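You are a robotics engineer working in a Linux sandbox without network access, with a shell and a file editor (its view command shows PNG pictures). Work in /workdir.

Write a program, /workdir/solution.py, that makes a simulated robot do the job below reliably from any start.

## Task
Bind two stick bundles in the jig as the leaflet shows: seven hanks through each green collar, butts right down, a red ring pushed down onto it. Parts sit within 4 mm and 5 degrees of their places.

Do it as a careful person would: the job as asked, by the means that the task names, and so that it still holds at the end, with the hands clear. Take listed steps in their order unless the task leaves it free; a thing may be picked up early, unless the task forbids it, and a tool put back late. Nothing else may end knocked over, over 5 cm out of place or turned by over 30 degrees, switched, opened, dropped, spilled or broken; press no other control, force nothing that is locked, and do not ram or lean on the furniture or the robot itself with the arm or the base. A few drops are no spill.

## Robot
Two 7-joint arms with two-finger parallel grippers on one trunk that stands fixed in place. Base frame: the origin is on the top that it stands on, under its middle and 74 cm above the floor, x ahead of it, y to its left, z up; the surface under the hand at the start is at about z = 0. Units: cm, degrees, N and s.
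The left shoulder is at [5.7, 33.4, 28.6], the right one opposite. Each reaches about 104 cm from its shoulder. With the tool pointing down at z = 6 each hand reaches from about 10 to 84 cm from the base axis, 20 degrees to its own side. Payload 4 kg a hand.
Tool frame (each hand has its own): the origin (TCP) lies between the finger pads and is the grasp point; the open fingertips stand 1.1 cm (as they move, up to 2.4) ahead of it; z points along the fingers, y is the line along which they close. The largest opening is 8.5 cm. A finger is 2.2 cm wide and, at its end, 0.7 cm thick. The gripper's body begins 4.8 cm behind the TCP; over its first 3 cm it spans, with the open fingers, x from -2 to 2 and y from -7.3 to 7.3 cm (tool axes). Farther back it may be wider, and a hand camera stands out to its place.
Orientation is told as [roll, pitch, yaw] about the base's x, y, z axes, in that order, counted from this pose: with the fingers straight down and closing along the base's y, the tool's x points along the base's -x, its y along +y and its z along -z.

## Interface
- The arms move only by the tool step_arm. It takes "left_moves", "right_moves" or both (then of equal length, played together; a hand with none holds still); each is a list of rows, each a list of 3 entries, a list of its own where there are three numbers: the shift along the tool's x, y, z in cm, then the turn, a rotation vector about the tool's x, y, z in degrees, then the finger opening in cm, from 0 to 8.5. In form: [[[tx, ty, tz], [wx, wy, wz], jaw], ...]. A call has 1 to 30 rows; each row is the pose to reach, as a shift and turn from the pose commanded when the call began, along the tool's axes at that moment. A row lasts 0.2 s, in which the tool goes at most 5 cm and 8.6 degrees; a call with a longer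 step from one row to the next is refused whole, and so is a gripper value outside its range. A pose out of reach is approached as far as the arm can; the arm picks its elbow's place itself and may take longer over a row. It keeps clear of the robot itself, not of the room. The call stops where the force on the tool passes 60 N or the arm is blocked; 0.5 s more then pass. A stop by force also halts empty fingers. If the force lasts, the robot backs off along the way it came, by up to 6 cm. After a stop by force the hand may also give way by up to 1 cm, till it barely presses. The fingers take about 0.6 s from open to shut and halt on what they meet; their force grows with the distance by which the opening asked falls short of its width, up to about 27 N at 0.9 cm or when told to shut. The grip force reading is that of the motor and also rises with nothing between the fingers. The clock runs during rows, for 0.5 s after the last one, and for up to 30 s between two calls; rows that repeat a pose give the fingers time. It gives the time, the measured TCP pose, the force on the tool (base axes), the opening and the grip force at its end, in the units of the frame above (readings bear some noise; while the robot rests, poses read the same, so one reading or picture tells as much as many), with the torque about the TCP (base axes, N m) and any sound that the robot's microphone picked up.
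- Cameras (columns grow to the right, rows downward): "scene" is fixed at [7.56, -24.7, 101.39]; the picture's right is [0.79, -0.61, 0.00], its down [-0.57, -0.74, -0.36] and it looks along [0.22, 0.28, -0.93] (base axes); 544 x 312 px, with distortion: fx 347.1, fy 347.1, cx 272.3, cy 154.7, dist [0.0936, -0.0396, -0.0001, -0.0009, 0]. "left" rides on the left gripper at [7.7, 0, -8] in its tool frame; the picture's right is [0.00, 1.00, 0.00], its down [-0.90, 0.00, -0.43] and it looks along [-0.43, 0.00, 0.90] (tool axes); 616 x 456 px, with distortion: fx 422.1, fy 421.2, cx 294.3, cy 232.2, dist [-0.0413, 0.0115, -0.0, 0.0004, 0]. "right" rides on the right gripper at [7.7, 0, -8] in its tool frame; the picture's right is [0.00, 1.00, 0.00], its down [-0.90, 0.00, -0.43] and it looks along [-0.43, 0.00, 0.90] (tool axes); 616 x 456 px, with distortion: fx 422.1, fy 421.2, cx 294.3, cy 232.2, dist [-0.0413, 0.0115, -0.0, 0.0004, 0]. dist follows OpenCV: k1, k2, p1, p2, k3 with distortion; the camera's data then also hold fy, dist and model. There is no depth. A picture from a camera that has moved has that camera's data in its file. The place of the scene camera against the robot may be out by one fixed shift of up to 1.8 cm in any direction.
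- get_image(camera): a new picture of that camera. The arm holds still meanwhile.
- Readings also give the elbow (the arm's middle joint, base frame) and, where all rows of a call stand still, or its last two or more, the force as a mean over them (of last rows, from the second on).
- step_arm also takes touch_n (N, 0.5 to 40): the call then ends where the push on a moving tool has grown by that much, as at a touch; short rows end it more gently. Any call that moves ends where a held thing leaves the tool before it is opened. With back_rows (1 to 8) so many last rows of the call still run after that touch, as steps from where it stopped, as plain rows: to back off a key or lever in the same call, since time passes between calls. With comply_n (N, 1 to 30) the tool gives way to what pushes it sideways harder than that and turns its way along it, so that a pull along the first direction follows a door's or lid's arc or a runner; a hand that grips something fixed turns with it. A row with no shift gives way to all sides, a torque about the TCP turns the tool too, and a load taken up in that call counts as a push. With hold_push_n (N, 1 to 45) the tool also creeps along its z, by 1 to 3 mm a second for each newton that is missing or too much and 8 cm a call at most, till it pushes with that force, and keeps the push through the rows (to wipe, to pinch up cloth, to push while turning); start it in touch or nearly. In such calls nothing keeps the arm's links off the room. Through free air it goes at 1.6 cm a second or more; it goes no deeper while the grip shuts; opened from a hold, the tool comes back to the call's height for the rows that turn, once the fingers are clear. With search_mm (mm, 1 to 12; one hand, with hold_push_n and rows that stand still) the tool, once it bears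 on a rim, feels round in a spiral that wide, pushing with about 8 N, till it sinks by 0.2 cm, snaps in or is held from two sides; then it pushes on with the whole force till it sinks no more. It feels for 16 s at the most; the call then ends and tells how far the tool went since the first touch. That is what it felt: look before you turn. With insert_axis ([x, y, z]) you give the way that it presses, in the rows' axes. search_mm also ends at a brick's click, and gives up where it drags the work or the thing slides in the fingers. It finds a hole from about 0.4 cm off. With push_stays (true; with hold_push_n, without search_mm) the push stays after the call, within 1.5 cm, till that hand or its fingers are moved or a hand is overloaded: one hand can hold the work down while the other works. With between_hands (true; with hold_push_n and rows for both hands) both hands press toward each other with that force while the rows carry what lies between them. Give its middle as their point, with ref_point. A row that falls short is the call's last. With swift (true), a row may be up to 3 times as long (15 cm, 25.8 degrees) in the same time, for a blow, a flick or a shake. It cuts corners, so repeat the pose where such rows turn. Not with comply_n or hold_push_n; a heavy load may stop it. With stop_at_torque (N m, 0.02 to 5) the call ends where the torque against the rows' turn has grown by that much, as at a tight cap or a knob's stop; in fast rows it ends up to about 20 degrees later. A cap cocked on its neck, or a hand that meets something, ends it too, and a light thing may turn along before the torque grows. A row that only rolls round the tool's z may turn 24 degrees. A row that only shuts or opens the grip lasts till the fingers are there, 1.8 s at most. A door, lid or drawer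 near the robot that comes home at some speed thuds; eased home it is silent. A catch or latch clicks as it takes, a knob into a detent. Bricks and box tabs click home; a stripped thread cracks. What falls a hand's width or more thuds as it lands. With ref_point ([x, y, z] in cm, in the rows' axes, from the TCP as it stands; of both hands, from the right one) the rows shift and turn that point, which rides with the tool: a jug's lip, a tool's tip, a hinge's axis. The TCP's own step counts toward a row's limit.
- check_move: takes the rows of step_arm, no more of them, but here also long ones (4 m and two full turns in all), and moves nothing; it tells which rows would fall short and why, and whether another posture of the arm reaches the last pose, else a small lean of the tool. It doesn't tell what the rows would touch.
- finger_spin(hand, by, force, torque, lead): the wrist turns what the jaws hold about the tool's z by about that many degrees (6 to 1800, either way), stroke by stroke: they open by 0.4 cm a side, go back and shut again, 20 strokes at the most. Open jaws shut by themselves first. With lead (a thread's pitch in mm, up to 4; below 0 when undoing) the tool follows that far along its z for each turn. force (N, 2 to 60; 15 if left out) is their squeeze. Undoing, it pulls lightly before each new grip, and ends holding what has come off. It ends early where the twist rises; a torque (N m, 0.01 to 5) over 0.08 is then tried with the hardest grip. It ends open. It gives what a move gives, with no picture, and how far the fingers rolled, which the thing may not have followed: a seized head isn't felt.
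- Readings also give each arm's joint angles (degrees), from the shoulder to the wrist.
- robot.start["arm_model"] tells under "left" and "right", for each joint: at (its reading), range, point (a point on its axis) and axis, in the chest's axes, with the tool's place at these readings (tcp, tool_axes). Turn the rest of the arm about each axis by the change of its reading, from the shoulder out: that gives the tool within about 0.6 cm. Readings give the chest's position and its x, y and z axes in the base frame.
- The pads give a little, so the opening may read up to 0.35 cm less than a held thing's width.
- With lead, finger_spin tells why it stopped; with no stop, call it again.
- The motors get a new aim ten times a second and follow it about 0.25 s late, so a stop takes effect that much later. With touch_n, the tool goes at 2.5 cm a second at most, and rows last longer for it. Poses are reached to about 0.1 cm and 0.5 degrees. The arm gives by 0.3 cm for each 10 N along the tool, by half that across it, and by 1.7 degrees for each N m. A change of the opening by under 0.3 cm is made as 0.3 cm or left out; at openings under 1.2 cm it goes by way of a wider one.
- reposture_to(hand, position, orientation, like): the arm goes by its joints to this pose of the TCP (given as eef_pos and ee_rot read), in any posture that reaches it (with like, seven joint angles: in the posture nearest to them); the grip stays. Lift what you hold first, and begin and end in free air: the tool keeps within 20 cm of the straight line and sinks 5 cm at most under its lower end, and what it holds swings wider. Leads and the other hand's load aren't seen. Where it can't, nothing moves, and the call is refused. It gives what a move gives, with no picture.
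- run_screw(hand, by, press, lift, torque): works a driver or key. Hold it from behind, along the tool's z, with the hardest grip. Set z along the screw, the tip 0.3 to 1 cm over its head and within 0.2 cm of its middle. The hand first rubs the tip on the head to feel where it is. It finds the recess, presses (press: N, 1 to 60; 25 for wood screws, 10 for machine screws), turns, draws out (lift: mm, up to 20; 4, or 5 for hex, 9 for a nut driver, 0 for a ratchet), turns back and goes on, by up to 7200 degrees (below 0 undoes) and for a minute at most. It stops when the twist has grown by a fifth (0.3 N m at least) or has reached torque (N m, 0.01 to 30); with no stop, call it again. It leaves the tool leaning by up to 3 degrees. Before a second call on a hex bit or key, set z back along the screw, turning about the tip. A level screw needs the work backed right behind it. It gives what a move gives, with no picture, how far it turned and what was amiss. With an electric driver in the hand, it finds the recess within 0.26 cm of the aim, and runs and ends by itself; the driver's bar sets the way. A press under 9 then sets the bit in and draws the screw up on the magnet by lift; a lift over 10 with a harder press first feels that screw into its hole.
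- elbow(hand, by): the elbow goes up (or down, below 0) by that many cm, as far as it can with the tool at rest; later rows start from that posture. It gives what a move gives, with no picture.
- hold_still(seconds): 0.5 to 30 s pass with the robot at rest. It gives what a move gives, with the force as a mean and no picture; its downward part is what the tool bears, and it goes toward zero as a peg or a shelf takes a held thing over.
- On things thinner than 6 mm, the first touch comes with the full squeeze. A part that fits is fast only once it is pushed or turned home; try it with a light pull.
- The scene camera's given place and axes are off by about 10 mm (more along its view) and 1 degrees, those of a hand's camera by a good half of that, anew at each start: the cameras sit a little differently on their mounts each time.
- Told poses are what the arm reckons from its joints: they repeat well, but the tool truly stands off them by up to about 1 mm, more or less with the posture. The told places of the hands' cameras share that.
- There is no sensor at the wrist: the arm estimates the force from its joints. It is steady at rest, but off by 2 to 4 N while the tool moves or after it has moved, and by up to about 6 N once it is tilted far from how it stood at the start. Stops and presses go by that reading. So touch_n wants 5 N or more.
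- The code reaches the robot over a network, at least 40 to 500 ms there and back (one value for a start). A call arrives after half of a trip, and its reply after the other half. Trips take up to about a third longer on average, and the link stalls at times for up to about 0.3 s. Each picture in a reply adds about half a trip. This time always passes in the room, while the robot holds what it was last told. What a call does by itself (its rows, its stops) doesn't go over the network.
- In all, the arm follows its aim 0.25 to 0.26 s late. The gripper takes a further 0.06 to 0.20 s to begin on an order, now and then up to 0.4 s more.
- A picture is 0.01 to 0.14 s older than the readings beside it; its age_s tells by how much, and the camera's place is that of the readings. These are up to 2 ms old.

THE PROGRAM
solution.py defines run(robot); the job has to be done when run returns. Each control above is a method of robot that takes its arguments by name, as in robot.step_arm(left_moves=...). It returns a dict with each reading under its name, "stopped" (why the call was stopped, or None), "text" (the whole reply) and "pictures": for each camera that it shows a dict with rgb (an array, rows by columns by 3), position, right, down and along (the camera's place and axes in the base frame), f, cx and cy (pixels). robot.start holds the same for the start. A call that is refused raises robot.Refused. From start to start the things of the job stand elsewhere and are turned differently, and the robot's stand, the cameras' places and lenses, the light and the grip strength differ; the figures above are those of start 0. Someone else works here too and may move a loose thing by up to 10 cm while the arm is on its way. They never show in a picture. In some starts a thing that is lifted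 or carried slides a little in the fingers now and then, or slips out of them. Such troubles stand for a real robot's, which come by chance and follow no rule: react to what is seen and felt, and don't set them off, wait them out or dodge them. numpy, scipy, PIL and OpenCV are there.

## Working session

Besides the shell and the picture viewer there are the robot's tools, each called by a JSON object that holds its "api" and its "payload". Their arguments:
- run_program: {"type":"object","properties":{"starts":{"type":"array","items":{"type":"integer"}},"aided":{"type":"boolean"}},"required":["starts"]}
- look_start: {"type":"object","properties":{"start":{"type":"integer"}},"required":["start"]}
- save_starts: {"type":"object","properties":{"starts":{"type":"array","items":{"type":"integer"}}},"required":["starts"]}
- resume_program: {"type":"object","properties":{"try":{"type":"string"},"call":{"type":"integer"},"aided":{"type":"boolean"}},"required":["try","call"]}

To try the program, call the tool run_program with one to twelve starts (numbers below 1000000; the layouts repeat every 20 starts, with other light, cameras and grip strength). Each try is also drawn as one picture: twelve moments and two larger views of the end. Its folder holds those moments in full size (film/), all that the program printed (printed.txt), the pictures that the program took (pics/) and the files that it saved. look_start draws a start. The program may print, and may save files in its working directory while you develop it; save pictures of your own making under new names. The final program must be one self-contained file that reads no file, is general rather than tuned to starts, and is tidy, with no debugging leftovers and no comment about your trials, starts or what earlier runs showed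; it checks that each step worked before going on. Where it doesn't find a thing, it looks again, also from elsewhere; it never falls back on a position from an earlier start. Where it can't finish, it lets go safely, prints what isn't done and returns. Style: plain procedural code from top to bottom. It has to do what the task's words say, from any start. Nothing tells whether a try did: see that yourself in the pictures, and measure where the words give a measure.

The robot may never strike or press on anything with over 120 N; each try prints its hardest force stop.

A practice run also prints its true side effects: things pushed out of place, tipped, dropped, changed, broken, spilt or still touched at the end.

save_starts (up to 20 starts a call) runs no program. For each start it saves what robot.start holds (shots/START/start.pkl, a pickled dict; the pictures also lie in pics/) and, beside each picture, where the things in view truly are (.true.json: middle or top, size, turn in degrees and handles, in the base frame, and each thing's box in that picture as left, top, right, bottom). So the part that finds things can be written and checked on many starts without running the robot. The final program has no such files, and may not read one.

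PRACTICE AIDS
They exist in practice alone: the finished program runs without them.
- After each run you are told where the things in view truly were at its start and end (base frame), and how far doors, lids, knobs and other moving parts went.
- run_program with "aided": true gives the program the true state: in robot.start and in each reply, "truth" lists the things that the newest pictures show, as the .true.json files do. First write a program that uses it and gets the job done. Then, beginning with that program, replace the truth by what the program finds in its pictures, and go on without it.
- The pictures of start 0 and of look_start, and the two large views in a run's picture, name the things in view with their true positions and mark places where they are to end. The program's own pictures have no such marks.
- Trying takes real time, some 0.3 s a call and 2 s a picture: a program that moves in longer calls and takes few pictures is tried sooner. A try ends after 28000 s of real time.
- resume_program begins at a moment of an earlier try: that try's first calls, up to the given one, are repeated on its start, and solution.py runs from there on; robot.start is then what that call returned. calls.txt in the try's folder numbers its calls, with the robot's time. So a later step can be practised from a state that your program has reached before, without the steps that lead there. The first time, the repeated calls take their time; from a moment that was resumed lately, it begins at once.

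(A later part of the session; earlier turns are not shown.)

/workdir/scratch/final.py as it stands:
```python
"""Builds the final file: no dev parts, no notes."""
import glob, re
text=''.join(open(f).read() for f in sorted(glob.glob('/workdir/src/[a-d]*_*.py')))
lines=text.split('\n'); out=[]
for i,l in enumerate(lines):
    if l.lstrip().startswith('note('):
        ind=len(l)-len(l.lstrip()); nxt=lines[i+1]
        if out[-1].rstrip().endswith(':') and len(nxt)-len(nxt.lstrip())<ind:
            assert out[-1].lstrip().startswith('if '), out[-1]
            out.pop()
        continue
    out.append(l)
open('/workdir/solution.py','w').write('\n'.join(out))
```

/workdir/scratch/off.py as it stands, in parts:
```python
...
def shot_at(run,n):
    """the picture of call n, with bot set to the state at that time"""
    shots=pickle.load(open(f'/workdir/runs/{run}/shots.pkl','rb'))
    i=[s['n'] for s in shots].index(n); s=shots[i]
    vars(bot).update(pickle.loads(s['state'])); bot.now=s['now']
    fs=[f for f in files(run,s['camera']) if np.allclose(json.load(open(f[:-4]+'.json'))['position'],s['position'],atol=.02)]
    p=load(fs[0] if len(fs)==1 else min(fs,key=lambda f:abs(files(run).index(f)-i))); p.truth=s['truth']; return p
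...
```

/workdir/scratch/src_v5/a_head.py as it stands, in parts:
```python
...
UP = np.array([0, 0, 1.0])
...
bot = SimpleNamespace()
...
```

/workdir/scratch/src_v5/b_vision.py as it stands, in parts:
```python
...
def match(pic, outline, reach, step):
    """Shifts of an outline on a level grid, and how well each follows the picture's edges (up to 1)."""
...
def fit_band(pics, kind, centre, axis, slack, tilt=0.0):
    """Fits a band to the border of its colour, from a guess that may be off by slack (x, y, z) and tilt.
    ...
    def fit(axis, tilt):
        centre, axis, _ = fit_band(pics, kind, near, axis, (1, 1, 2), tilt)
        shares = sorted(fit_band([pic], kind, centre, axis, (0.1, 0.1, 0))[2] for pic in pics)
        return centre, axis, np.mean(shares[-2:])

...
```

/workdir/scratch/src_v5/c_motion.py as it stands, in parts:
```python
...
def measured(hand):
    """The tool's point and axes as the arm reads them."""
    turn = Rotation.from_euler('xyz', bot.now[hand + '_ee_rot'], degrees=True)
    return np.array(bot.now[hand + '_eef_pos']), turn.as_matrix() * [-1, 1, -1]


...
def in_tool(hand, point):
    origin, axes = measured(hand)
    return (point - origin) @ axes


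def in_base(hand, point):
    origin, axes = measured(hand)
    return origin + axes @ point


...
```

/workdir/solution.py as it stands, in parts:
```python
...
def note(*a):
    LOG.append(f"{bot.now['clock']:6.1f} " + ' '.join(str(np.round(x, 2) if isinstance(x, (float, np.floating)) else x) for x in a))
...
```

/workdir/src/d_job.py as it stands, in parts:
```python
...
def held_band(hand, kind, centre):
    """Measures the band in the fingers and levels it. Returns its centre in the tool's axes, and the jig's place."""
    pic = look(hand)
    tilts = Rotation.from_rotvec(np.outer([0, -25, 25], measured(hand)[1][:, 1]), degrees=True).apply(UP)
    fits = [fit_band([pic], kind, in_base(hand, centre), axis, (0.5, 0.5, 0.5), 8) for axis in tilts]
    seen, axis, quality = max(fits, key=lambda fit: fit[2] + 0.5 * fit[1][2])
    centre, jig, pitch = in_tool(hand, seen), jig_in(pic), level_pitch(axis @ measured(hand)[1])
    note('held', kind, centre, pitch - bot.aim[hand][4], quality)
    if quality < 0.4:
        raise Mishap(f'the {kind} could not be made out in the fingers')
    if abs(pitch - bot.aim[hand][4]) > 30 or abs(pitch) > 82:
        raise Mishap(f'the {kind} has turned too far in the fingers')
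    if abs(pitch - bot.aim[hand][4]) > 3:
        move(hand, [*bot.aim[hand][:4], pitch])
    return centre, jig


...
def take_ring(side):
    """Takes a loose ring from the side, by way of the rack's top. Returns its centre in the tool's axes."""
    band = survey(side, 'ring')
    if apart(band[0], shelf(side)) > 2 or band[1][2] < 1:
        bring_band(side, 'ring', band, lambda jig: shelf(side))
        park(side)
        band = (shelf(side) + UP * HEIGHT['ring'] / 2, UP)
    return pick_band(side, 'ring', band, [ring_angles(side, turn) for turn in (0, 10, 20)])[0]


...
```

View /workdir/scratch/a.png

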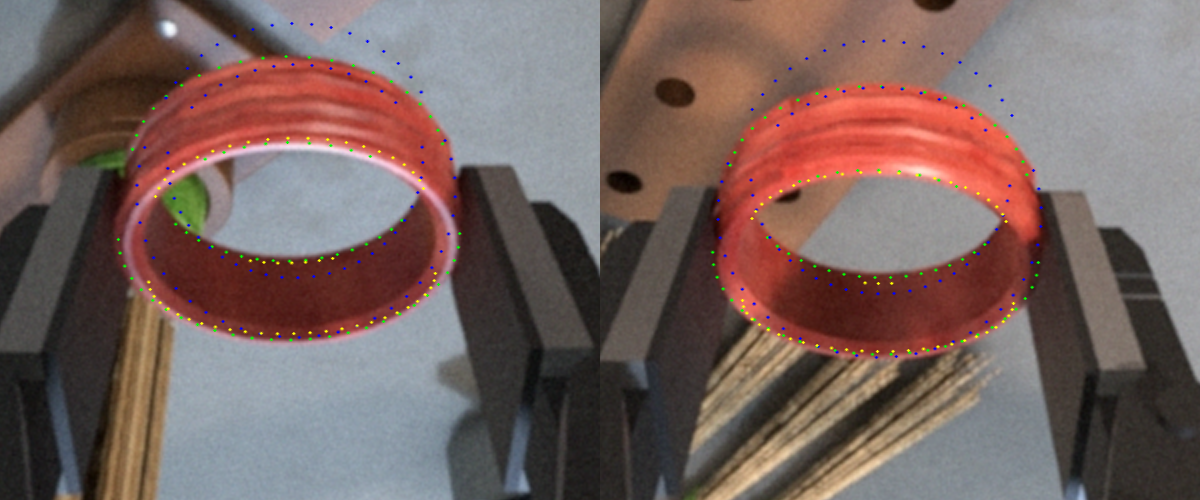

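```bash
cd /workdir; python3 - <<'E'
p='src/d_job.py'; s=open(p).read()
old="""    fits = [fit_band([pic], kind, in_base(hand, centre), axis, (0.5, 0.5, 0.5), 8) for axis in tilts]
    seen, axis, quality = max(fits, key=lambda fit: fit[2] + 0.5 * fit[1][2])
"""
new="""    near = in_base(hand, centre)
    fits = [fit_band([pic], kind, near, axis, (0.5, 0.5, 0.5), 8) for axis in tilts]
    seen, axis, quality = max(fits, key=lambda fit: fit[2] + 0.5 * fit[1][2] - 0.1 * np.linalg.norm(fit[0] - near))
"""
assert old in s; open(p,'w').write(s.replace(old,new))
E
cat > scratch/t.py <<'E'
import warnings; warnings.simplefilter('ignore')
exec(open('/workdir/scratch/off.py').read())
from multiprocessing import Pool
jobs=[]
for f in sorted(glob.glob('/workdir/runs/0[45]*/log.txt')):
    run=f.split('/')[-2]; n=None
    for l in open(f):
        m=re.match(r' *#(\d+) pic',l)
        if m: n=int(m.group(1))
        m=re.match(r' *([\d.]+) held (ring|collar) \[(.*)\] (\S+) (\S+)',l)
        if m and n: jobs.append((run,n,m.group(2),[float(x) for x in m.group(3).split()]))
def one(j):
    run,n,kind,was=j
    try: p=shot_at(run,n)
    except Exception as e: return None
    hand=p.hand
    side=bot.aim[hand][4]>45
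    near=in_base(hand,np.array([-0.6,0,1.6] if side else [0.15,0,2.0]))
    tilts = Rotation.from_rotvec(np.outer([0, -25, 25], measured(hand)[1][:, 1]), degrees=True).apply(UP)
    fits=[fit_band([p],kind,near,a,(.5,.5,.5),8) for a in tilts]
    a=max(fits,key=lambda fit: fit[2]+.5*fit[1][2]); b=max(fits,key=lambda fit: fit[2]+.5*fit[1][2]-.1*np.linalg.norm(fit[0]-near))
    return run,n,kind,np.array(was),in_tool(hand,a[0]),a[2],in_tool(hand,b[0]),b[2]
with Pool(4) as P: R=[r for r in P.map(one,jobs) if r]
print(len(jobs),len(R))
for r in R:
    if np.linalg.norm(r[4]-r[6])>.2 or np.linalg.norm(r[3]-r[6])>.4: print(*[np.round(x,2) if isinstance(x,float) else x for x in r])
E
OMP_NUM_THREADS=1 timeout 550 python3 scratch/t.py
```

```text
280 280
041_start168 115 collar [-0.11  0.19  2.18] [-0.11  0.19  2.18] 0.99 [0.02 0.18 2.  ] 0.99
041_start170 449 ring [ 0.36 -0.23  2.48] [ 0.06 -0.19  2.95] 0.93 [ 0.06 -0.19  2.95] 0.93
041_start170 466 ring [-1.07  0.    2.15] [-1.07  0.03  2.19] 0.91 [-0.81  0.09  1.9 ] 0.9
041_start170 470 ring [-0.93  0.04  1.98] [-0.94  0.04  1.99] 0.91 [-0.66  0.11  1.72] 0.89
041_start172 371 ring [-0.98  0.14  1.74] [-0.92  0.13  1.68] 0.99 [-0.72  0.12  1.47] 0.99
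041_start174 106 collar [-0.04  0.    1.92] [-0.12  0.    2.02] 1.0 [0.02 0.   1.86] 1.0
041_start178 326 ring [-0.85  0.01  4.58] [0.24 0.02 1.97] 0.99 [0.24 0.02 1.97] 0.99
049_start210 115 collar [ 0.21 -0.13  2.24] [ 0.21 -0.13  2.23] 1.0 [ 0.35 -0.14  2.02] 1.0
049_start211 115 collar [0.16 0.04 2.31] [0.18 0.04 2.29] 1.0 [0.32 0.03 2.08] 1.0
049_start212 80 collar [0.14 0.11 2.38] [0.4  0.09 1.99] 0.92 [0.4  0.09 1.99] 0.92
049_start213 115 collar [0.23 0.02 1.74] [0.25 0.02 1.71] 0.95 [ 0.08 -0.05  1.94] 0.94
049_start214 115 collar [ 0.1  -0.02  2.27] [ 0.12 -0.02  2.25] 1.0 [ 0.25 -0.03  2.05] 1.0
052_start223 581 ring [-0.69  0.07  1.39] [-1.    0.06  1.73] 0.98 [-1.    0.06  1.73] 0.98
052_start225 115 collar [ 0.11 -0.03  2.26] [ 0.12 -0.03  2.25] 1.0 [ 0.24 -0.02  2.06] 1.0
052_start225 344 ring [ 0.71 -0.15  2.1 ] [ 0.38 -0.22  2.69] 0.92 [ 0.38 -0.22  2.69] 0.92
053_start230 337 ring [0.27 0.14 2.16] [-0.01  0.14  2.56] 0.96 [0.02 0.14 2.51] 0.96
053_start234 418 ring [-1.47  0.09  3.48] [-1.51  0.09  3.5 ] 1.0 [0.29 0.05 2.08] 0.97
053_start235 120 collar [0.39 0.13 1.62] [0.39 0.13 1.62] 0.97 [0.18 0.06 1.95] 0.94
053_start236 484 ring [0.58 0.01 2.07] [0.36 0.03 2.42] 0.96 [0.36 0.03 2.42] 0.96
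```

```bash
cd /workdir; rm -rf scratch/src_v6; cp -r src scratch/src_v6; python3 scratch/final.py; python3 -c "import solution"; wc -l solution.py; grep -c "note(" solution.py; awk 'length>120{print FILENAME": "FNR}' solution.py; python3 -m pyflakes solution.py 2>&1 | head; grep -n "open(\|truth\|pickle\|print(" solution.py; python3 - <<'E'
import ast,re
src=open('/workdir/solution.py').read(); t=ast.parse(src)
names=[]
for n in t.body:
    if isinstance(n,(ast.FunctionDef,ast.ClassDef)): names.append(n.name)
    elif isinstance(n,ast.Assign):
        for x in ast.walk(n.targets[0]):
            if isinstance(x,ast.Name): names.append(x.id)
    elif isinstance(n,(ast.Import,ast.ImportFrom)): names+=[(a.asname or a.name) for a in n.names]
print([n for n in names if len(re.findall(r'\b'+n+r'\b',src))<2])
for f in t.body:
    if isinstance(f,ast.FunctionDef):
        st={x.id for x in ast.walk(f) if isinstance(x,ast.Name) and isinstance(x.ctx,ast.Store)}|{a.arg for x in ast.walk(f) if isinstance(x,ast.arguments) for a in x.args}
        ld={x.id for x in ast.walk(f) if isinstance(x,ast.Name) and isinstance(x.ctx,ast.Load)}
        if st-ld-{'_'}: print(f.name,st-ld)
E
cp solution.py scratch/final_v2.py
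```

```text
1540 solution.py
0
python3.13: No module named pyflakes
1535:        print('Both bundles are bound.')
1537:        print(f'Stopped: {mishap}.')
1539:            print(f'Not done on the {side}: {int(side not in bot.collars)} collar, '
[]
take_ring {'jig'}
```

```bash
cd /workdir; sed -i 's/lambda jig: shelf(side)/lambda _: shelf(side)/' src/d_job.py; python3 scratch/final.py; python3 -c "import solution"; cp solution.py scratch/final_v2.py; cp src/d_job.py scratch/src_v6/; md5sum solution.py
```

```text
5ce38039378683829b0c4af129f66e82  solution.py
```

{"api": "run_program", "payload": {"starts": [240,241,242,243,244,245,246,247,248,249], "aided": false}}

```text
start 240: the program ran to its end; ended at 957 s after 463 calls; force stops 0; side effects: none; picture: runs/054_start240/film.png
truly, at the start (base frame, cm): palm stick hank middle [37.6, 24.5, 13.3], turned -90.0 degrees; palm stick hank middle [37.6, 19.5, 13.3], turned -90.0 degrees; palm stick hank middle [37.6, 14.5, 13.3], turned -90.0 degrees; palm stick hank middle [37.6, 9.5, 13.3], turned -90.0 degrees; palm stick hank middle [32.6, 22.0, 13.3], turned -90.0 degrees; palm stick hank middle [32.6, 17.0, 13.3], turned -90.0 degrees; palm stick hank middle [32.6, 12.0, 13.3], turned -90.0 degrees; green raffia collar middle [12.1, -1.6, 1.4], turned 6.0 degrees; red raffia ring middle [22.7, 25.0, 0.8], turned -13.0 degrees; palm stick hank middle [37.6, -27.5, 13.3], turned -90.0 degrees; palm stick hank middle [37.6, -32.5, 13.3], turned -90.0 degrees; palm stick hank middle [37.6, -37.5, 13.3], turned -90.0 degrees; palm stick hank middle [37.6, -42.5, 13.3], turned -90.0 degrees; palm stick hank middle [32.6, -30.0, 13.3], turned -90.0 degrees; palm stick hank middle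 [32.6, -35.0, 13.3], turned -90.0 degrees; palm stick hank middle [32.6, -40.0, 13.3], turned -90.0 degrees
truly, at the end (base frame, cm): palm stick hank middle [28.4, -1.3, 13.7], turned -90.0 degrees; palm stick hank middle [29.5, -0.7, 13.7], turned -89.0 degrees; palm stick hank middle [30.6, -1.3, 13.7], turned -90.0 degrees; palm stick hank middle [29.5, -2.0, 13.7], turned -90.0 degrees; palm stick hank middle [28.3, -2.7, 13.7], turned -90.0 degrees; palm stick hank middle [29.5, -3.4, 13.7], turned -90.0 degrees; palm stick hank middle [30.7, -2.8, 13.7], turned -90.0 degrees; green raffia collar middle [29.5, -2.0, 4.8], turned -39.0 degrees; red raffia ring middle [29.5, -2.0, 7.0], turned -72.0 degrees; palm stick hank middle [29.5, -16.0, 13.7], turned -90.0 degrees; palm stick hank middle [30.7, -16.7, 13.7], turned -90.0 degrees; palm stick hank middle [29.5, -17.4, 13.7], turned -90.0 degrees; palm stick hank middle [28.4, -16.7, 13.7], turned -90.0 degrees; palm stick hank middle [30.7, -15.3, 13.7], turned -90.0 degrees; palm stick hank middle [29.5, -14.5, 13.7], turned -89.0 degrees; palm stick hank middle [28.3, -15.3, 13.7], turned -90.0 degrees
Both bundles are bound.

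start 241: the program ran to its end; ended at 1259 s after 574 calls; force stops 0; side effects: none; picture: runs/054_start241/film.png
truly, at the start (base frame, cm): palm stick hank middle [42.6, 34.5, 13.3], turned -90.0 degrees; palm stick hank middle [42.6, 29.5, 13.3], turned -90.0 degrees; palm stick hank middle [42.6, 24.5, 13.3], turned -90.0 degrees; palm stick hank middle [42.6, 19.5, 13.3], turned -90.0 degrees; palm stick hank middle [37.6, 32.0, 13.3], turned -90.0 degrees; palm stick hank middle [37.6, 27.0, 13.3], turned -90.0 degrees; palm stick hank middle [37.6, 22.0, 13.3], turned -90.0 degrees; green raffia collar middle [20.1, 14.8, 1.4], turned 90.0 degrees; red raffia ring middle [22.8, 25.9, 0.8], turned -108.0 degrees; palm stick hank middle [42.6, -17.5, 13.3], turned -90.0 degrees; palm stick hank middle [42.6, -22.5, 13.3], turned -90.0 degrees; palm stick hank middle [42.6, -27.5, 13.3], turned -90.0 degrees; palm stick hank middle [42.6, -32.5, 13.3], turned -90.0 degrees; palm stick hank middle [37.6, -20.0, 13.3], turned -90.0 degrees; palm stick hank middle [37.6, -25.0, 13.3], turned -90.0 degrees; palm stick hank middle [37.6, -30.0, 13.3], turned -90.0 degrees
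truly, at the end (base frame, cm): palm stick hank middle [33.3, 8.7, 13.7], turned -90.0 degrees; palm stick hank middle [34.5, 9.4, 13.7], turned -120.0 degrees; palm stick hank middle [35.7, 8.7, 13.7], turned -89.0 degrees; palm stick hank middle [34.5, 8.0, 13.7], turned -90.0 degrees; palm stick hank middle [33.2, 7.3, 13.7], turned -90.0 degrees; palm stick hank middle [35.6, 7.3, 13.7], turned -90.0 degrees; green raffia collar middle [34.5, 8.0, 4.8], turned 90.0 degrees; red raffia ring middle [34.5, 8.0, 7.0], turned 161.0 degrees; palm stick hank middle [34.5, -6.0, 13.7], turned -90.0 degrees; palm stick hank middle [35.7, -6.7, 13.7], turned -91.0 degrees; palm stick hank middle [33.2, -6.7, 13.7], turned -90.0 degrees; palm stick hank middle [35.8, -5.2, 13.7], turned -90.0 degrees; palm stick hank middle [34.5, -4.6, 13.7], turned -90.0 degrees; palm stick hank middle [33.4, -5.3, 13.7], turned 150.0 degrees; green raffia collar middle [34.5, -6.0, 4.8], turned 60.0 degrees; red raffia ring middle [34.5, -6.0, 7.0], turned -121.0 degrees
Both bundles are bound.

start 242: the program ran to its end; ended at 903 s after 466 calls; force stops 0; side effects: none; picture: runs/054_start242/film.png
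truly, at the start (base frame, cm): palm stick hank middle [42.6, 34.5, 13.3], turned -90.0 degrees; palm stick hank middle [42.6, 29.5, 13.3], turned -90.0 degrees; palm stick hank middle [42.6, 24.5, 13.3], turned -90.0 degrees; palm stick hank middle [42.6, 19.5, 13.3], turned -90.0 degrees; palm stick hank middle [37.6, 32.0, 13.3], turned -90.0 degrees; palm stick hank middle [37.6, 27.0, 13.3], turned -90.0 degrees; palm stick hank middle [37.6, 22.0, 13.3], turned -90.0 degrees; green raffia collar middle [19.1, 17.2, 1.4], turned -4.0 degrees; red raffia ring middle [17.0, 32.1, 0.8], turned 118.0 degrees; palm stick hank middle [42.6, -17.5, 13.3], turned -90.0 degrees; palm stick hank middle [42.6, -22.5, 13.3], turned -90.0 degrees; palm stick hank middle [42.6, -27.5, 13.3], turned -90.0 degrees; palm stick hank middle [42.6, -32.5, 13.3], turned -90.0 degrees; palm stick hank middle [37.6, -20.0, 13.3], turned -90.0 degrees; palm stick hank middle [37.6, -25.0, 13.3], turned -90.0 degrees; palm stick hank middle [37.6, -30.0, 13.3], turned -90.0 degrees
truly, at the end (base frame, cm): palm stick hank middle [33.3, 8.8, 13.7], turned -90.0 degrees; palm stick hank middle [34.5, 9.4, 13.7], turned -90.0 degrees; palm stick hank middle [35.6, 8.7, 13.7], turned -90.0 degrees; palm stick hank middle [34.5, 8.0, 13.7], turned -90.0 degrees; palm stick hank middle [33.2, 7.3, 13.7], turned -89.0 degrees; palm stick hank middle [35.6, 7.3, 13.7], turned -90.0 degrees; green raffia collar middle [34.5, 8.0, 4.8], turned 0.0 degrees; red raffia ring middle [34.5, 8.0, 7.0], turned 164.0 degrees; palm stick hank middle [34.5, -6.0, 13.7], turned -90.0 degrees; palm stick hank middle [35.6, -6.7, 13.7], turned -90.0 degrees; palm stick hank middle [34.5, -7.3, 13.7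], turned -90.0 degrees; palm stick hank middle [33.3, -6.6, 13.7], turned -90.0 degrees; palm stick hank middle [35.7, -5.2, 13.7], turned -90.0 degrees; palm stick hank middle [34.5, -4.6, 13.7], turned -90.0 degrees; palm stick hank middle [33.3, -5.3, 13.7], turned -90.0 degrees; green raffia collar middle [34.5, -6.0, 4.8], turned 43.0 degrees
Both bundles are bound.

start 243: the program ran to its end; ended at 1134 s after 563 calls; force stops 0; side effects: none; picture: runs/054_start243/film.png
truly, at the start (base frame, cm): palm stick hank middle [42.6, 34.5, 13.3], turned -90.0 degrees; palm stick hank middle [42.6, 29.5, 13.3], turned -90.0 degrees; palm stick hank middle [42.6, 24.5, 13.3], turned -90.0 degrees; palm stick hank middle [42.6, 19.5, 13.3], turned -90.0 degrees; palm stick hank middle [37.6, 32.0, 13.3], turned -90.0 degrees; palm stick hank middle [37.6, 27.0, 13.3], turned -90.0 degrees; palm stick hank middle [37.6, 22.0, 13.3], turned -90.0 degrees; green raffia collar middle [21.2, -0.3, 1.4], turned -89.0 degrees; red raffia ring middle [12.2, 15.9, 0.8], turned 55.0 degrees; palm stick hank middle [42.6, -17.5, 13.3], turned -90.0 degrees; palm stick hank middle [42.6, -22.5, 13.3], turned -90.0 degrees; palm stick hank middle [42.6, -27.5, 13.3], turned -90.0 degrees; palm stick hank middle [42.6, -32.5, 13.3], turned -90.0 degrees; palm stick hank middle [37.6, -20.0, 13.3], turned -90.0 degrees; palm stick hank middle [37.6, -25.0, 13.3], turned -90.0 degrees; palm stick hank middle [37.6, -30.0, 13.3], turned -90.0 degrees
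truly, at the end (base frame, cm): palm stick hank middle [33.2, 8.7, 13.7], turned -94.0 degrees; palm stick hank middle [34.5, 9.4, 13.7], turned -90.0 degrees; palm stick hank middle [35.6, 8.7, 13.7], turned -90.0 degrees; palm stick hank middle [34.5, 8.0, 13.7], turned -90.0 degrees; palm stick hank middle [33.2, 7.3, 13.7], turned -89.0 degrees; palm stick hank middle [34.5, 6.7, 13.7], turned -90.0 degrees; palm stick hank middle [35.7, 7.3, 13.7], turned 180.0 degrees; green raffia collar middle [34.5, 8.0, 4.8], turned -90.0 degrees; red raffia ring middle [34.5, 8.0, 7.0], turned 153.0 degrees; palm stick hank middle [34.5, -6.0, 13.7], turned -90.0 degrees; palm stick hank middle [35.7, -6.6, 13.7], turned -90.0 degrees; palm stick hank middle [34.5, -7.3, 13.7], turned -90.0 degrees; palm stick hank middle [33.3, -6.6, 13.7], turned -90.0 degrees; palm stick hank middle [35.8, -5.3, 13.7], turned -90.0 degrees; palm stick hank middle [34.5, -4.6, 13.7], turned -90.0 degrees; palm stick hank middle [33.3, -5.2, 13.7], turned -92.0 degrees
Both bundles are bound.

start 244: the program ran to its end; ended at 927 s after 456 calls; force stops 0; side effects: none; picture: runs/054_start244/film.png
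truly, at the start (base frame, cm): palm stick hank middle [42.6, 29.5, 13.3], turned -90.0 degrees; palm stick hank middle [42.6, 24.5, 13.3], turned -90.0 degrees; palm stick hank middle [42.6, 19.5, 13.3], turned -90.0 degrees; palm stick hank middle [42.6, 14.5, 13.3], turned -90.0 degrees; palm stick hank middle [37.6, 27.0, 13.3], turned -90.0 degrees; palm stick hank middle [37.6, 22.0, 13.3], turned -90.0 degrees; palm stick hank middle [37.6, 17.0, 13.3], turned -90.0 degrees; green raffia collar middle [11.6, 4.2, 1.4], turned 63.0 degrees; red raffia ring middle [29.2, 21.1, 0.8], turned -65.0 degrees; palm stick hank middle [42.6, -22.5, 13.3], turned -90.0 degrees; palm stick hank middle [42.6, -27.5, 13.3], turned -90.0 degrees; palm stick hank middle [42.6, -32.5, 13.3], turned -90.0 degrees; palm stick hank middle [42.6, -37.5, 13.3], turned -90.0 degrees; palm stick hank middle [37.6, -25.0, 13.3], turned -90.0 degrees; palm stick hank middle [37.6, -30.0, 13.3], turned -90.0 degrees; palm stick hank middle [37.6, -35.0, 13.3], turned -90.0 degrees
truly, at the end (base frame, cm): palm stick hank middle [33.4, 3.7, 13.7], turned -90.0 degrees; palm stick hank middle [34.5, 4.4, 13.7], turned -90.0 degrees; palm stick hank middle [35.5, 3.7, 13.7], turned -89.0 degrees; palm stick hank middle [34.5, 3.0, 13.7], turned -90.0 degrees; palm stick hank middle [33.2, 2.3, 13.7], turned -90.0 degrees; palm stick hank middle [34.4, 1.6, 13.7], turned -90.0 degrees; palm stick hank middle [35.7, 2.3, 13.7], turned -89.0 degrees; green raffia collar middle [34.5, 2.9, 4.8], turned -30.0 degrees; red raffia ring middle [34.5, 3.1, 7.0], turned -141.0 degrees; palm stick hank middle [34.5, -11.0, 13.7], turned -90.0 degrees; palm stick hank middle [35.6, -11.7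, 13.7], turned -90.0 degrees; palm stick hank middle [34.5, -12.5, 13.7], turned -90.0 degrees; palm stick hank middle [33.3, -11.7, 13.7], turned -90.0 degrees; palm stick hank middle [35.7, -10.3, 13.7], turned -90.0 degrees; palm stick hank middle [34.5, -9.6, 13.7], turned -90.0 degrees; palm stick hank middle [33.3, -10.3, 13.7], turned -90.0 degrees
Both bundles are bound.

start 245: the program ran to its end; ended at 1049 s after 499 calls; force stops 0; side effects: none; picture: runs/054_start245/film.png
truly, at the start (base frame, cm): palm stick hank middle [37.6, 34.5, 13.3], turned -90.0 degrees; palm stick hank middle [37.6, 29.5, 13.3], turned -90.0 degrees; palm stick hank middle [37.6, 24.5, 13.3], turned -90.0 degrees; palm stick hank middle [37.6, 19.5, 13.3], turned -90.0 degrees; palm stick hank middle [32.6, 32.0, 13.3], turned -90.0 degrees; palm stick hank middle [32.6, 27.0, 13.3], turned -90.0 degrees; palm stick hank middle [32.6, 22.0, 13.3], turned -90.0 degrees; green raffia collar middle [17.8, 16.8, 1.4], turned -32.0 degrees; red raffia ring middle [18.1, 27.1, 0.8], turned -165.0 degrees; palm stick hank middle [37.6, -17.5, 13.3], turned -90.0 degrees; palm stick hank middle [37.6, -22.5, 13.3], turned -90.0 degrees; palm stick hank middle [37.6, -27.5, 13.3], turned -90.0 degrees; palm stick hank middle [37.6, -32.5, 13.3], turned -90.0 degrees; palm stick hank middle [32.6, -20.0, 13.3], turned -90.0 degrees; palm stick hank middle [32.6, -25.0, 13.3], turned -90.0 degrees; palm stick hank middle [32.6, -30.0, 13.3], turned -90.0 degrees
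truly, at the end (base frame, cm): palm stick hank middle [28.3, 8.7, 13.7], turned -90.0 degrees; palm stick hank middle [29.5, 9.4, 13.7], turned -90.0 degrees; palm stick hank middle [30.7, 8.7, 13.7], turned -90.0 degrees; palm stick hank middle [29.5, 8.0, 13.7], turned -90.0 degrees; palm stick hank middle [28.2, 7.3, 13.7], turned -90.0 degrees; palm stick hank middle [30.7, 7.3, 13.7], turned -90.0 degrees; green raffia collar middle [29.5, 8.0, 4.8], turned -30.0 degrees; red raffia ring middle [29.5, 8.0, 7.0], turned -15.0 degrees; palm stick hank middle [29.5, -6.0, 13.7], turned -90.0 degrees; palm stick hank middle [30.6, -6.7, 13.7], turned -90.0 degrees; palm stick hank middle [28.4, -6.6, 13.7], turned -90.0 degrees; palm stick hank middle [30.8, -5.3, 13.7], turned -90.0 degrees; palm stick hank middle [29.5, -4.6, 13.7], turned -90.0 degrees; palm stick hank middle [28.2, -5.3, 13.7], turned -90.0 degrees; green raffia collar middle [29.5, -6.0, 4.8], turned 59.0 degrees; red raffia ring middle [29.5, -6.0, 7.0], turned -59.0 degrees
Both bundles are bound.

start 246: the program ran to its end; ended at 1619 s after 777 calls; force stops 0; side effects: none; picture: runs/054_start246/film.png
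truly, at the start (base frame, cm): palm stick hank middle [32.6, 34.5, 13.3], turned -90.0 degrees; palm stick hank middle [32.6, 29.5, 13.3], turned -90.0 degrees; palm stick hank middle [32.6, 24.5, 13.3], turned -90.0 degrees; palm stick hank middle [32.6, 19.5, 13.3], turned -90.0 degrees; palm stick hank middle [27.6, 32.0, 13.3], turned -90.0 degrees; palm stick hank middle [27.6, 27.0, 13.3], turned -90.0 degrees; palm stick hank middle [27.6, 22.0, 13.3], turned -90.0 degrees; green raffia collar middle [17.4, 18.7, 1.4], turned 165.0 degrees; red raffia ring middle [6.2, 17.5, 0.8], turned -172.0 degrees; palm stick hank middle [32.6, -17.5, 13.3], turned -90.0 degrees; palm stick hank middle [32.6, -22.5, 13.3], turned -90.0 degrees; palm stick hank middle [32.6, -27.5, 13.3], turned -90.0 degrees; palm stick hank middle [32.6, -32.5, 13.3], turned -90.0 degrees; palm stick hank middle [27.6, -20.0, 13.3], turned -90.0 degrees; palm stick hank middle [27.6, -25.0, 13.3], turned -90.0 degrees; palm stick hank middle [27.6, -30.0, 13.3], turned -90.0 degrees
truly, at the end (base frame, cm): palm stick hank middle [23.4, 8.7, 13.7], turned -90.0 degrees; palm stick hank middle [24.5, 6.6, 13.7], turned -90.0 degrees; palm stick hank middle [24.5, 9.4, 13.7], turned -90.0 degrees; palm stick hank middle [24.5, 8.0, 13.7], turned -90.0 degrees; palm stick hank middle [23.4, 7.3, 13.7], turned 0.0 degrees; palm stick hank middle [25.8, 8.7, 13.7], turned -90.0 degrees; palm stick hank middle [25.7, 7.3, 13.7], turned -90.0 degrees; green raffia collar middle [24.5, 8.0, 4.8], turned 160.0 degrees; red raffia ring middle [24.5, 8.0, 7.0], turned -91.0 degrees; palm stick hank middle [24.5, -6.0, 13.7], turned -60.0 degrees; palm stick hank middle [25.7, -6.7, 13.7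], turned -90.0 degrees; palm stick hank middle [24.5, -7.4, 13.7], turned -90.0 degrees; palm stick hank middle [23.1, -6.7, 13.7], turned -92.0 degrees; palm stick hank middle [25.8, -5.3, 13.7], turned -90.0 degrees; palm stick hank middle [24.4, -4.7, 13.7], turned -91.0 degrees; palm stick hank middle [23.4, -5.4, 13.7], turned -90.0 degrees
Both bundles are bound.

start 247: the program ran to its end; ended at 881 s after 456 calls; force stops 0; side effects: none; picture: runs/054_start247/film.png
truly, at the start (base frame, cm): palm stick hank middle [42.6, 24.5, 13.3], turned -90.0 degrees; palm stick hank middle [42.6, 19.5, 13.3], turned -90.0 degrees; palm stick hank middle [42.6, 14.5, 13.3], turned -90.0 degrees; palm stick hank middle [42.6, 9.5, 13.3], turned -90.0 degrees; palm stick hank middle [37.6, 22.0, 13.3], turned -90.0 degrees; palm stick hank middle [37.6, 17.0, 13.3], turned -90.0 degrees; palm stick hank middle [37.6, 12.0, 13.3], turned -90.0 degrees; green raffia collar middle [20.5, -1.5, 1.4], turned -37.0 degrees; red raffia ring middle [21.9, 22.2, 0.8], turned 3.0 degrees; palm stick hank middle [42.6, -27.5, 13.3], turned -90.0 degrees; palm stick hank middle [42.6, -32.5, 13.3], turned -90.0 degrees; palm stick hank middle [42.6, -37.5, 13.3], turned -90.0 degrees; palm stick hank middle [42.6, -42.5, 13.3], turned -90.0 degrees; palm stick hank middle [37.6, -30.0, 13.3], turned -90.0 degrees; palm stick hank middle [37.6, -35.0, 13.3], turned -90.0 degrees; palm stick hank middle [37.6, -40.0, 13.3], turned -90.0 degrees
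truly, at the end (base frame, cm): palm stick hank middle [33.2, -1.3, 13.7], turned -90.0 degrees; palm stick hank middle [34.5, -0.5, 13.7], turned -90.0 degrees; palm stick hank middle [35.7, -1.3, 13.7], turned -90.0 degrees; palm stick hank middle [34.5, -2.0, 13.7], turned -90.0 degrees; palm stick hank middle [33.3, -2.7, 13.7], turned -90.0 degrees; palm stick hank middle [34.5, -3.5, 13.7], turned -90.0 degrees; palm stick hank middle [35.6, -2.6, 13.7], turned -90.0 degrees; green raffia collar middle [34.5, -2.0, 4.8], turned -35.0 degrees; red raffia ring middle [34.5, -2.0, 7.0], turned -29.0 degrees; palm stick hank middle [34.5, -16.0, 13.7], turned -90.0 degrees; palm stick hank middle [35.7, -16.7, 13.7], turned -90.0 degrees; palm stick hank middle [34.5, -17.4, 13.7], turned -90.0 degrees; palm stick hank middle [33.4, -16.7, 13.7], turned -90.0 degrees; palm stick hank middle [35.6, -15.3, 13.7], turned -90.0 degrees; palm stick hank middle [34.5, -14.6, 13.7], turned -89.0 degrees; palm stick hank middle [33.3, -15.3, 13.7], turned -89.0 degrees
Both bundles are bound.

start 248: the program ran to its end; ended at 1167 s after 561 calls; force stops 0; side effects: none; picture: runs/054_start248/film.png
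truly, at the start (base frame, cm): palm stick hank middle [42.6, 24.5, 13.3], turned -90.0 degrees; palm stick hank middle [42.6, 19.5, 13.3], turned -90.0 degrees; palm stick hank middle [42.6, 14.5, 13.3], turned -90.0 degrees; palm stick hank middle [42.6, 9.5, 13.3], turned -90.0 degrees; palm stick hank middle [37.6, 22.0, 13.3], turned -90.0 degrees; palm stick hank middle [37.6, 17.0, 13.3], turned -90.0 degrees; palm stick hank middle [37.6, 12.0, 13.3], turned -90.0 degrees; green raffia collar middle [18.3, -5.9, 1.4], turned -144.0 degrees; red raffia ring middle [28.1, 18.2, 0.8], turned -38.0 degrees; palm stick hank middle [42.6, -27.5, 13.3], turned -90.0 degrees; palm stick hank middle [42.6, -32.5, 13.3], turned -90.0 degrees; palm stick hank middle [42.6, -37.5, 13.3], turned -90.0 degrees; palm stick hank middle [42.6, -42.5, 13.3], turned -90.0 degrees; palm stick hank middle [37.6, -30.0, 13.3], turned -90.0 degrees; palm stick hank middle [37.6, -35.0, 13.3], turned -90.0 degrees; palm stick hank middle [37.6, -40.0, 13.3], turned -90.0 degrees
truly, at the end (base frame, cm): palm stick hank middle [33.2, -1.3, 13.7], turned -90.0 degrees; palm stick hank middle [34.5, -0.6, 13.7], turned -89.0 degrees; palm stick hank middle [35.7, -1.3, 13.7], turned -88.0 degrees; palm stick hank middle [34.5, -2.0, 13.7], turned -90.0 degrees; palm stick hank middle [33.3, -2.7, 13.7], turned -90.0 degrees; palm stick hank middle [35.8, -2.7, 13.7], turned -90.0 degrees; green raffia collar middle [34.5, -2.0, 4.8], turned -145.0 degrees; red raffia ring middle [34.5, -2.0, 7.0], turned -118.0 degrees; palm stick hank middle [34.5, -16.0, 13.7], turned -93.0 degrees; palm stick hank middle [35.7, -16.6, 13.7], turned -90.0 degrees; palm stick hank middle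 [34.6, -17.4, 13.7], turned -86.0 degrees; palm stick hank middle [33.3, -16.7, 13.7], turned -91.0 degrees; palm stick hank middle [35.6, -15.3, 13.7], turned -95.0 degrees; palm stick hank middle [34.5, -14.7, 13.7], turned -96.0 degrees; palm stick hank middle [33.3, -15.3, 13.7], turned -92.0 degrees; green raffia collar middle [34.5, -16.0, 4.8], turned -10.0 degrees
Both bundles are bound.

start 249: the program ran to its end; ended at 1029 s after 462 calls; force stops 0; side effects: none; picture: runs/054_start249/film.png
truly, at the start (base frame, cm): palm stick hank middle [42.6, 44.5, 13.3], turned -90.0 degrees; palm stick hank middle [42.6, 39.5, 13.3], turned -90.0 degrees; palm stick hank middle [42.6, 34.5, 13.3], turned -90.0 degrees; palm stick hank middle [42.6, 29.5, 13.3], turned -90.0 degrees; palm stick hank middle [37.6, 42.0, 13.3], turned -90.0 degrees; palm stick hank middle [37.6, 37.0, 13.3], turned -90.0 degrees; palm stick hank middle [37.6, 32.0, 13.3], turned -90.0 degrees; green raffia collar middle [20.6, 14.5, 1.4], turned 12.0 degrees; red raffia ring middle [26.3, 38.0, 0.8], turned 51.0 degrees; palm stick hank middle [42.6, -7.5, 13.3], turned -90.0 degrees; palm stick hank middle [42.6, -12.5, 13.3], turned -90.0 degrees; palm stick hank middle [42.6, -17.5, 13.3], turned -90.0 degrees; palm stick hank middle [42.6, -22.5, 13.3], turned -90.0 degrees; palm stick hank middle [37.6, -10.0, 13.3], turned -90.0 degrees; palm stick hank middle [37.6, -15.0, 13.3], turned -90.0 degrees; palm stick hank middle [37.6, -20.0, 13.3], turned -90.0 degrees
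truly, at the end (base frame, cm): palm stick hank middle [33.1, 18.7, 13.7], turned -90.0 degrees; palm stick hank middle [34.5, 19.5, 13.7], turned -90.0 degrees; palm stick hank middle [35.6, 18.7, 13.7], turned -88.0 degrees; palm stick hank middle [34.5, 18.0, 13.7], turned -90.0 degrees; palm stick hank middle [33.4, 17.3, 13.7], turned -90.0 degrees; palm stick hank middle [34.5, 16.6, 13.7], turned -91.0 degrees; palm stick hank middle [35.8, 17.4, 13.7], turned -90.0 degrees; green raffia collar middle [34.5, 18.0, 4.8], turned 12.0 degrees; red raffia ring middle [34.5, 18.0, 7.0], turned -8.0 degrees; palm stick hank middle [34.6, 4.0, 13.7], turned -90.0 degrees; palm stick hank middle [35.7, 3.2, 13.7], turned -91.0 degrees; palm stick hank middle [34.5, 2.6, 13.7], turned -89.0 degrees; palm stick hank middle [33.4, 3.3, 13.7], turned -90.0 degrees; palm stick hank middle [35.7, 4.7, 13.7], turned -91.0 degrees; palm stick hank middle [34.5, 5.4, 13.7], turned -89.0 degrees; palm stick hank middle [33.2, 4.7, 13.7], turned -91.0 degrees
Both bundles are bound.
```

```bash
cd /workdir; ls runs/054_start241/film; python3 -c "
import cv2,glob
for f in sorted(glob.glob('runs/054_start241/film/*'))[-3:]+['runs/054_start241/film.png']: print(f,cv2.imread(f).shape)"; cat scratch/fin.py | head -20; head -3 runs/054_start241/calls.txt | cut -c1-200; for d in runs/054_*; do echo "== $d"; grep -i "left the\|slip\|thud\|heard\|stopped" $d/calls.txt | cut -c1-140 | head -8; done
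```

```text
00_0s.png
01_41s.png
02_76s.png
03_126s.png
04_192s.png
05_277s.png
06_428s.png
07_590s.png
08_777s.png
09_911s.png
10_1071s.png
11_1259s.png
runs/054_start241/film/09_911s.png (400, 640, 3)
runs/054_start241/film/10_1071s.png (400, 640, 3)
runs/054_start241/film/11_1259s.png (400, 640, 3)
runs/054_start241/film.png (1000, 1280, 3)
import pickle,time
exec(open('/workdir/scratch/off.py').read())
ev=pickle.load(open('/workdir/scratch/ev014.pkl','rb'))
def setup(k):
    run,ss=ev[k]
    vars(bot).update(pickle.loads(ss[0]['state']))
    pics=[load(s['file']) for s in ss]
    standing=np.concatenate([np.linspace([*hole(s,i)+3*UP,.8],[*hole(s,i)+[.6,0,25],1.6],40) for s in SIDE for i in bot.holes[s]]+[np.linspace([*socket(s,5),r],[*socket(s,26),r+.4],30) for s in SIDE for r in [2.1 if bot.cells[s]>1 else .8] if bot.cells[s]]+[np.zeros((0,4))])
    for p in pics: blank_out(p,standing)
    T=[np.array(t['centre']) for s in ss for t in s['truth'] if 'hank' in t['name']]
    return pics,T
1 1.1 s step_arm
2 8.5 s reposture_to
3 9.5 s step_arm
== runs/054_start240
== runs/054_start241
== runs/054_start242
== runs/054_start243
== runs/054_start244
== runs/054_start245
== runs/054_start246
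== runs/054_start247
== runs/054_start248
== runs/054_start249
```

View /workdir/runs/054_start241/film.png

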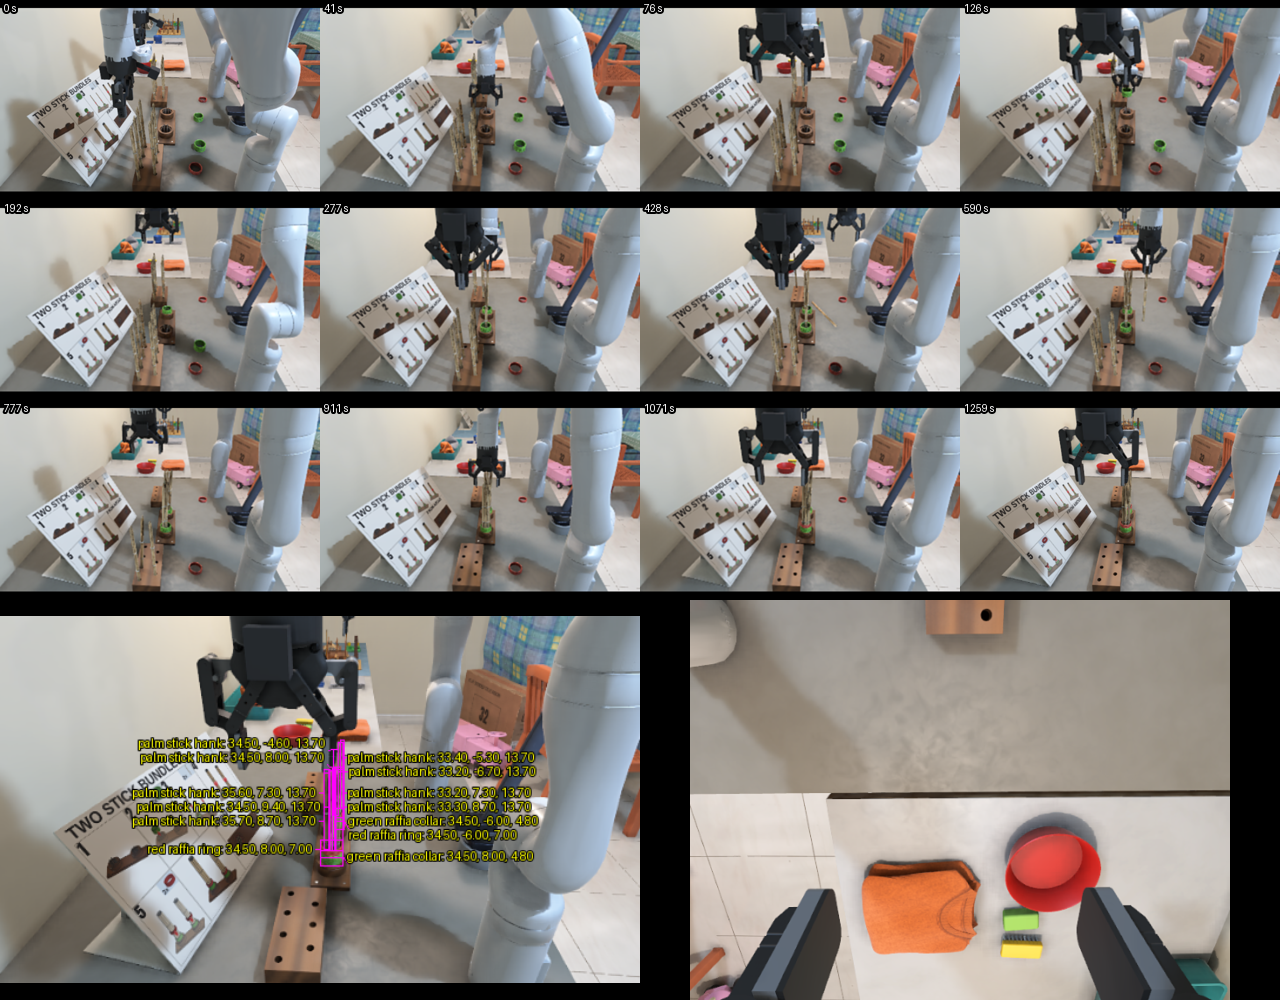

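```bash
cd /workdir; cat > scratch/ends.py <<'E'
import sys,glob,cv2,numpy as np
ims=[]
for d in sorted(glob.glob(f'/workdir/runs/{sys.argv[1]}_*')):
    for hand in ('left','right'):
        f=sorted(glob.glob(f'{d}/pics/*_{hand}.png'),key=lambda f:int(f.split('/')[-1].split('_')[0]))[-1]
        im=cv2.imread(f)[0:330,150:450].copy()
        cv2.putText(im,d[-3:]+' '+hand,(4,18),0,.6,(0,255,255),2); ims.append(im)
while len(ims)%5: ims.append(np.zeros_like(ims[0]))
cv2.imwrite('/workdir/scratch/a.png',np.vstack([np.hstack(ims[i:i+5]) for i in range(0,len(ims),5)]))
E
python3 scratch/ends.py 054; for d in runs/054_*; do echo "$d pics $(ls $d/pics/*.png | wc -l)"; done
```

```text
runs/054_start240 pics 77
runs/054_start241 pics 92
runs/054_start242 pics 79
runs/054_start243 pics 88
runs/054_start244 pics 77
runs/054_start245 pics 85
runs/054_start246 pics 121
runs/054_start247 pics 77
runs/054_start248 pics 98
runs/054_start249 pics 78
```

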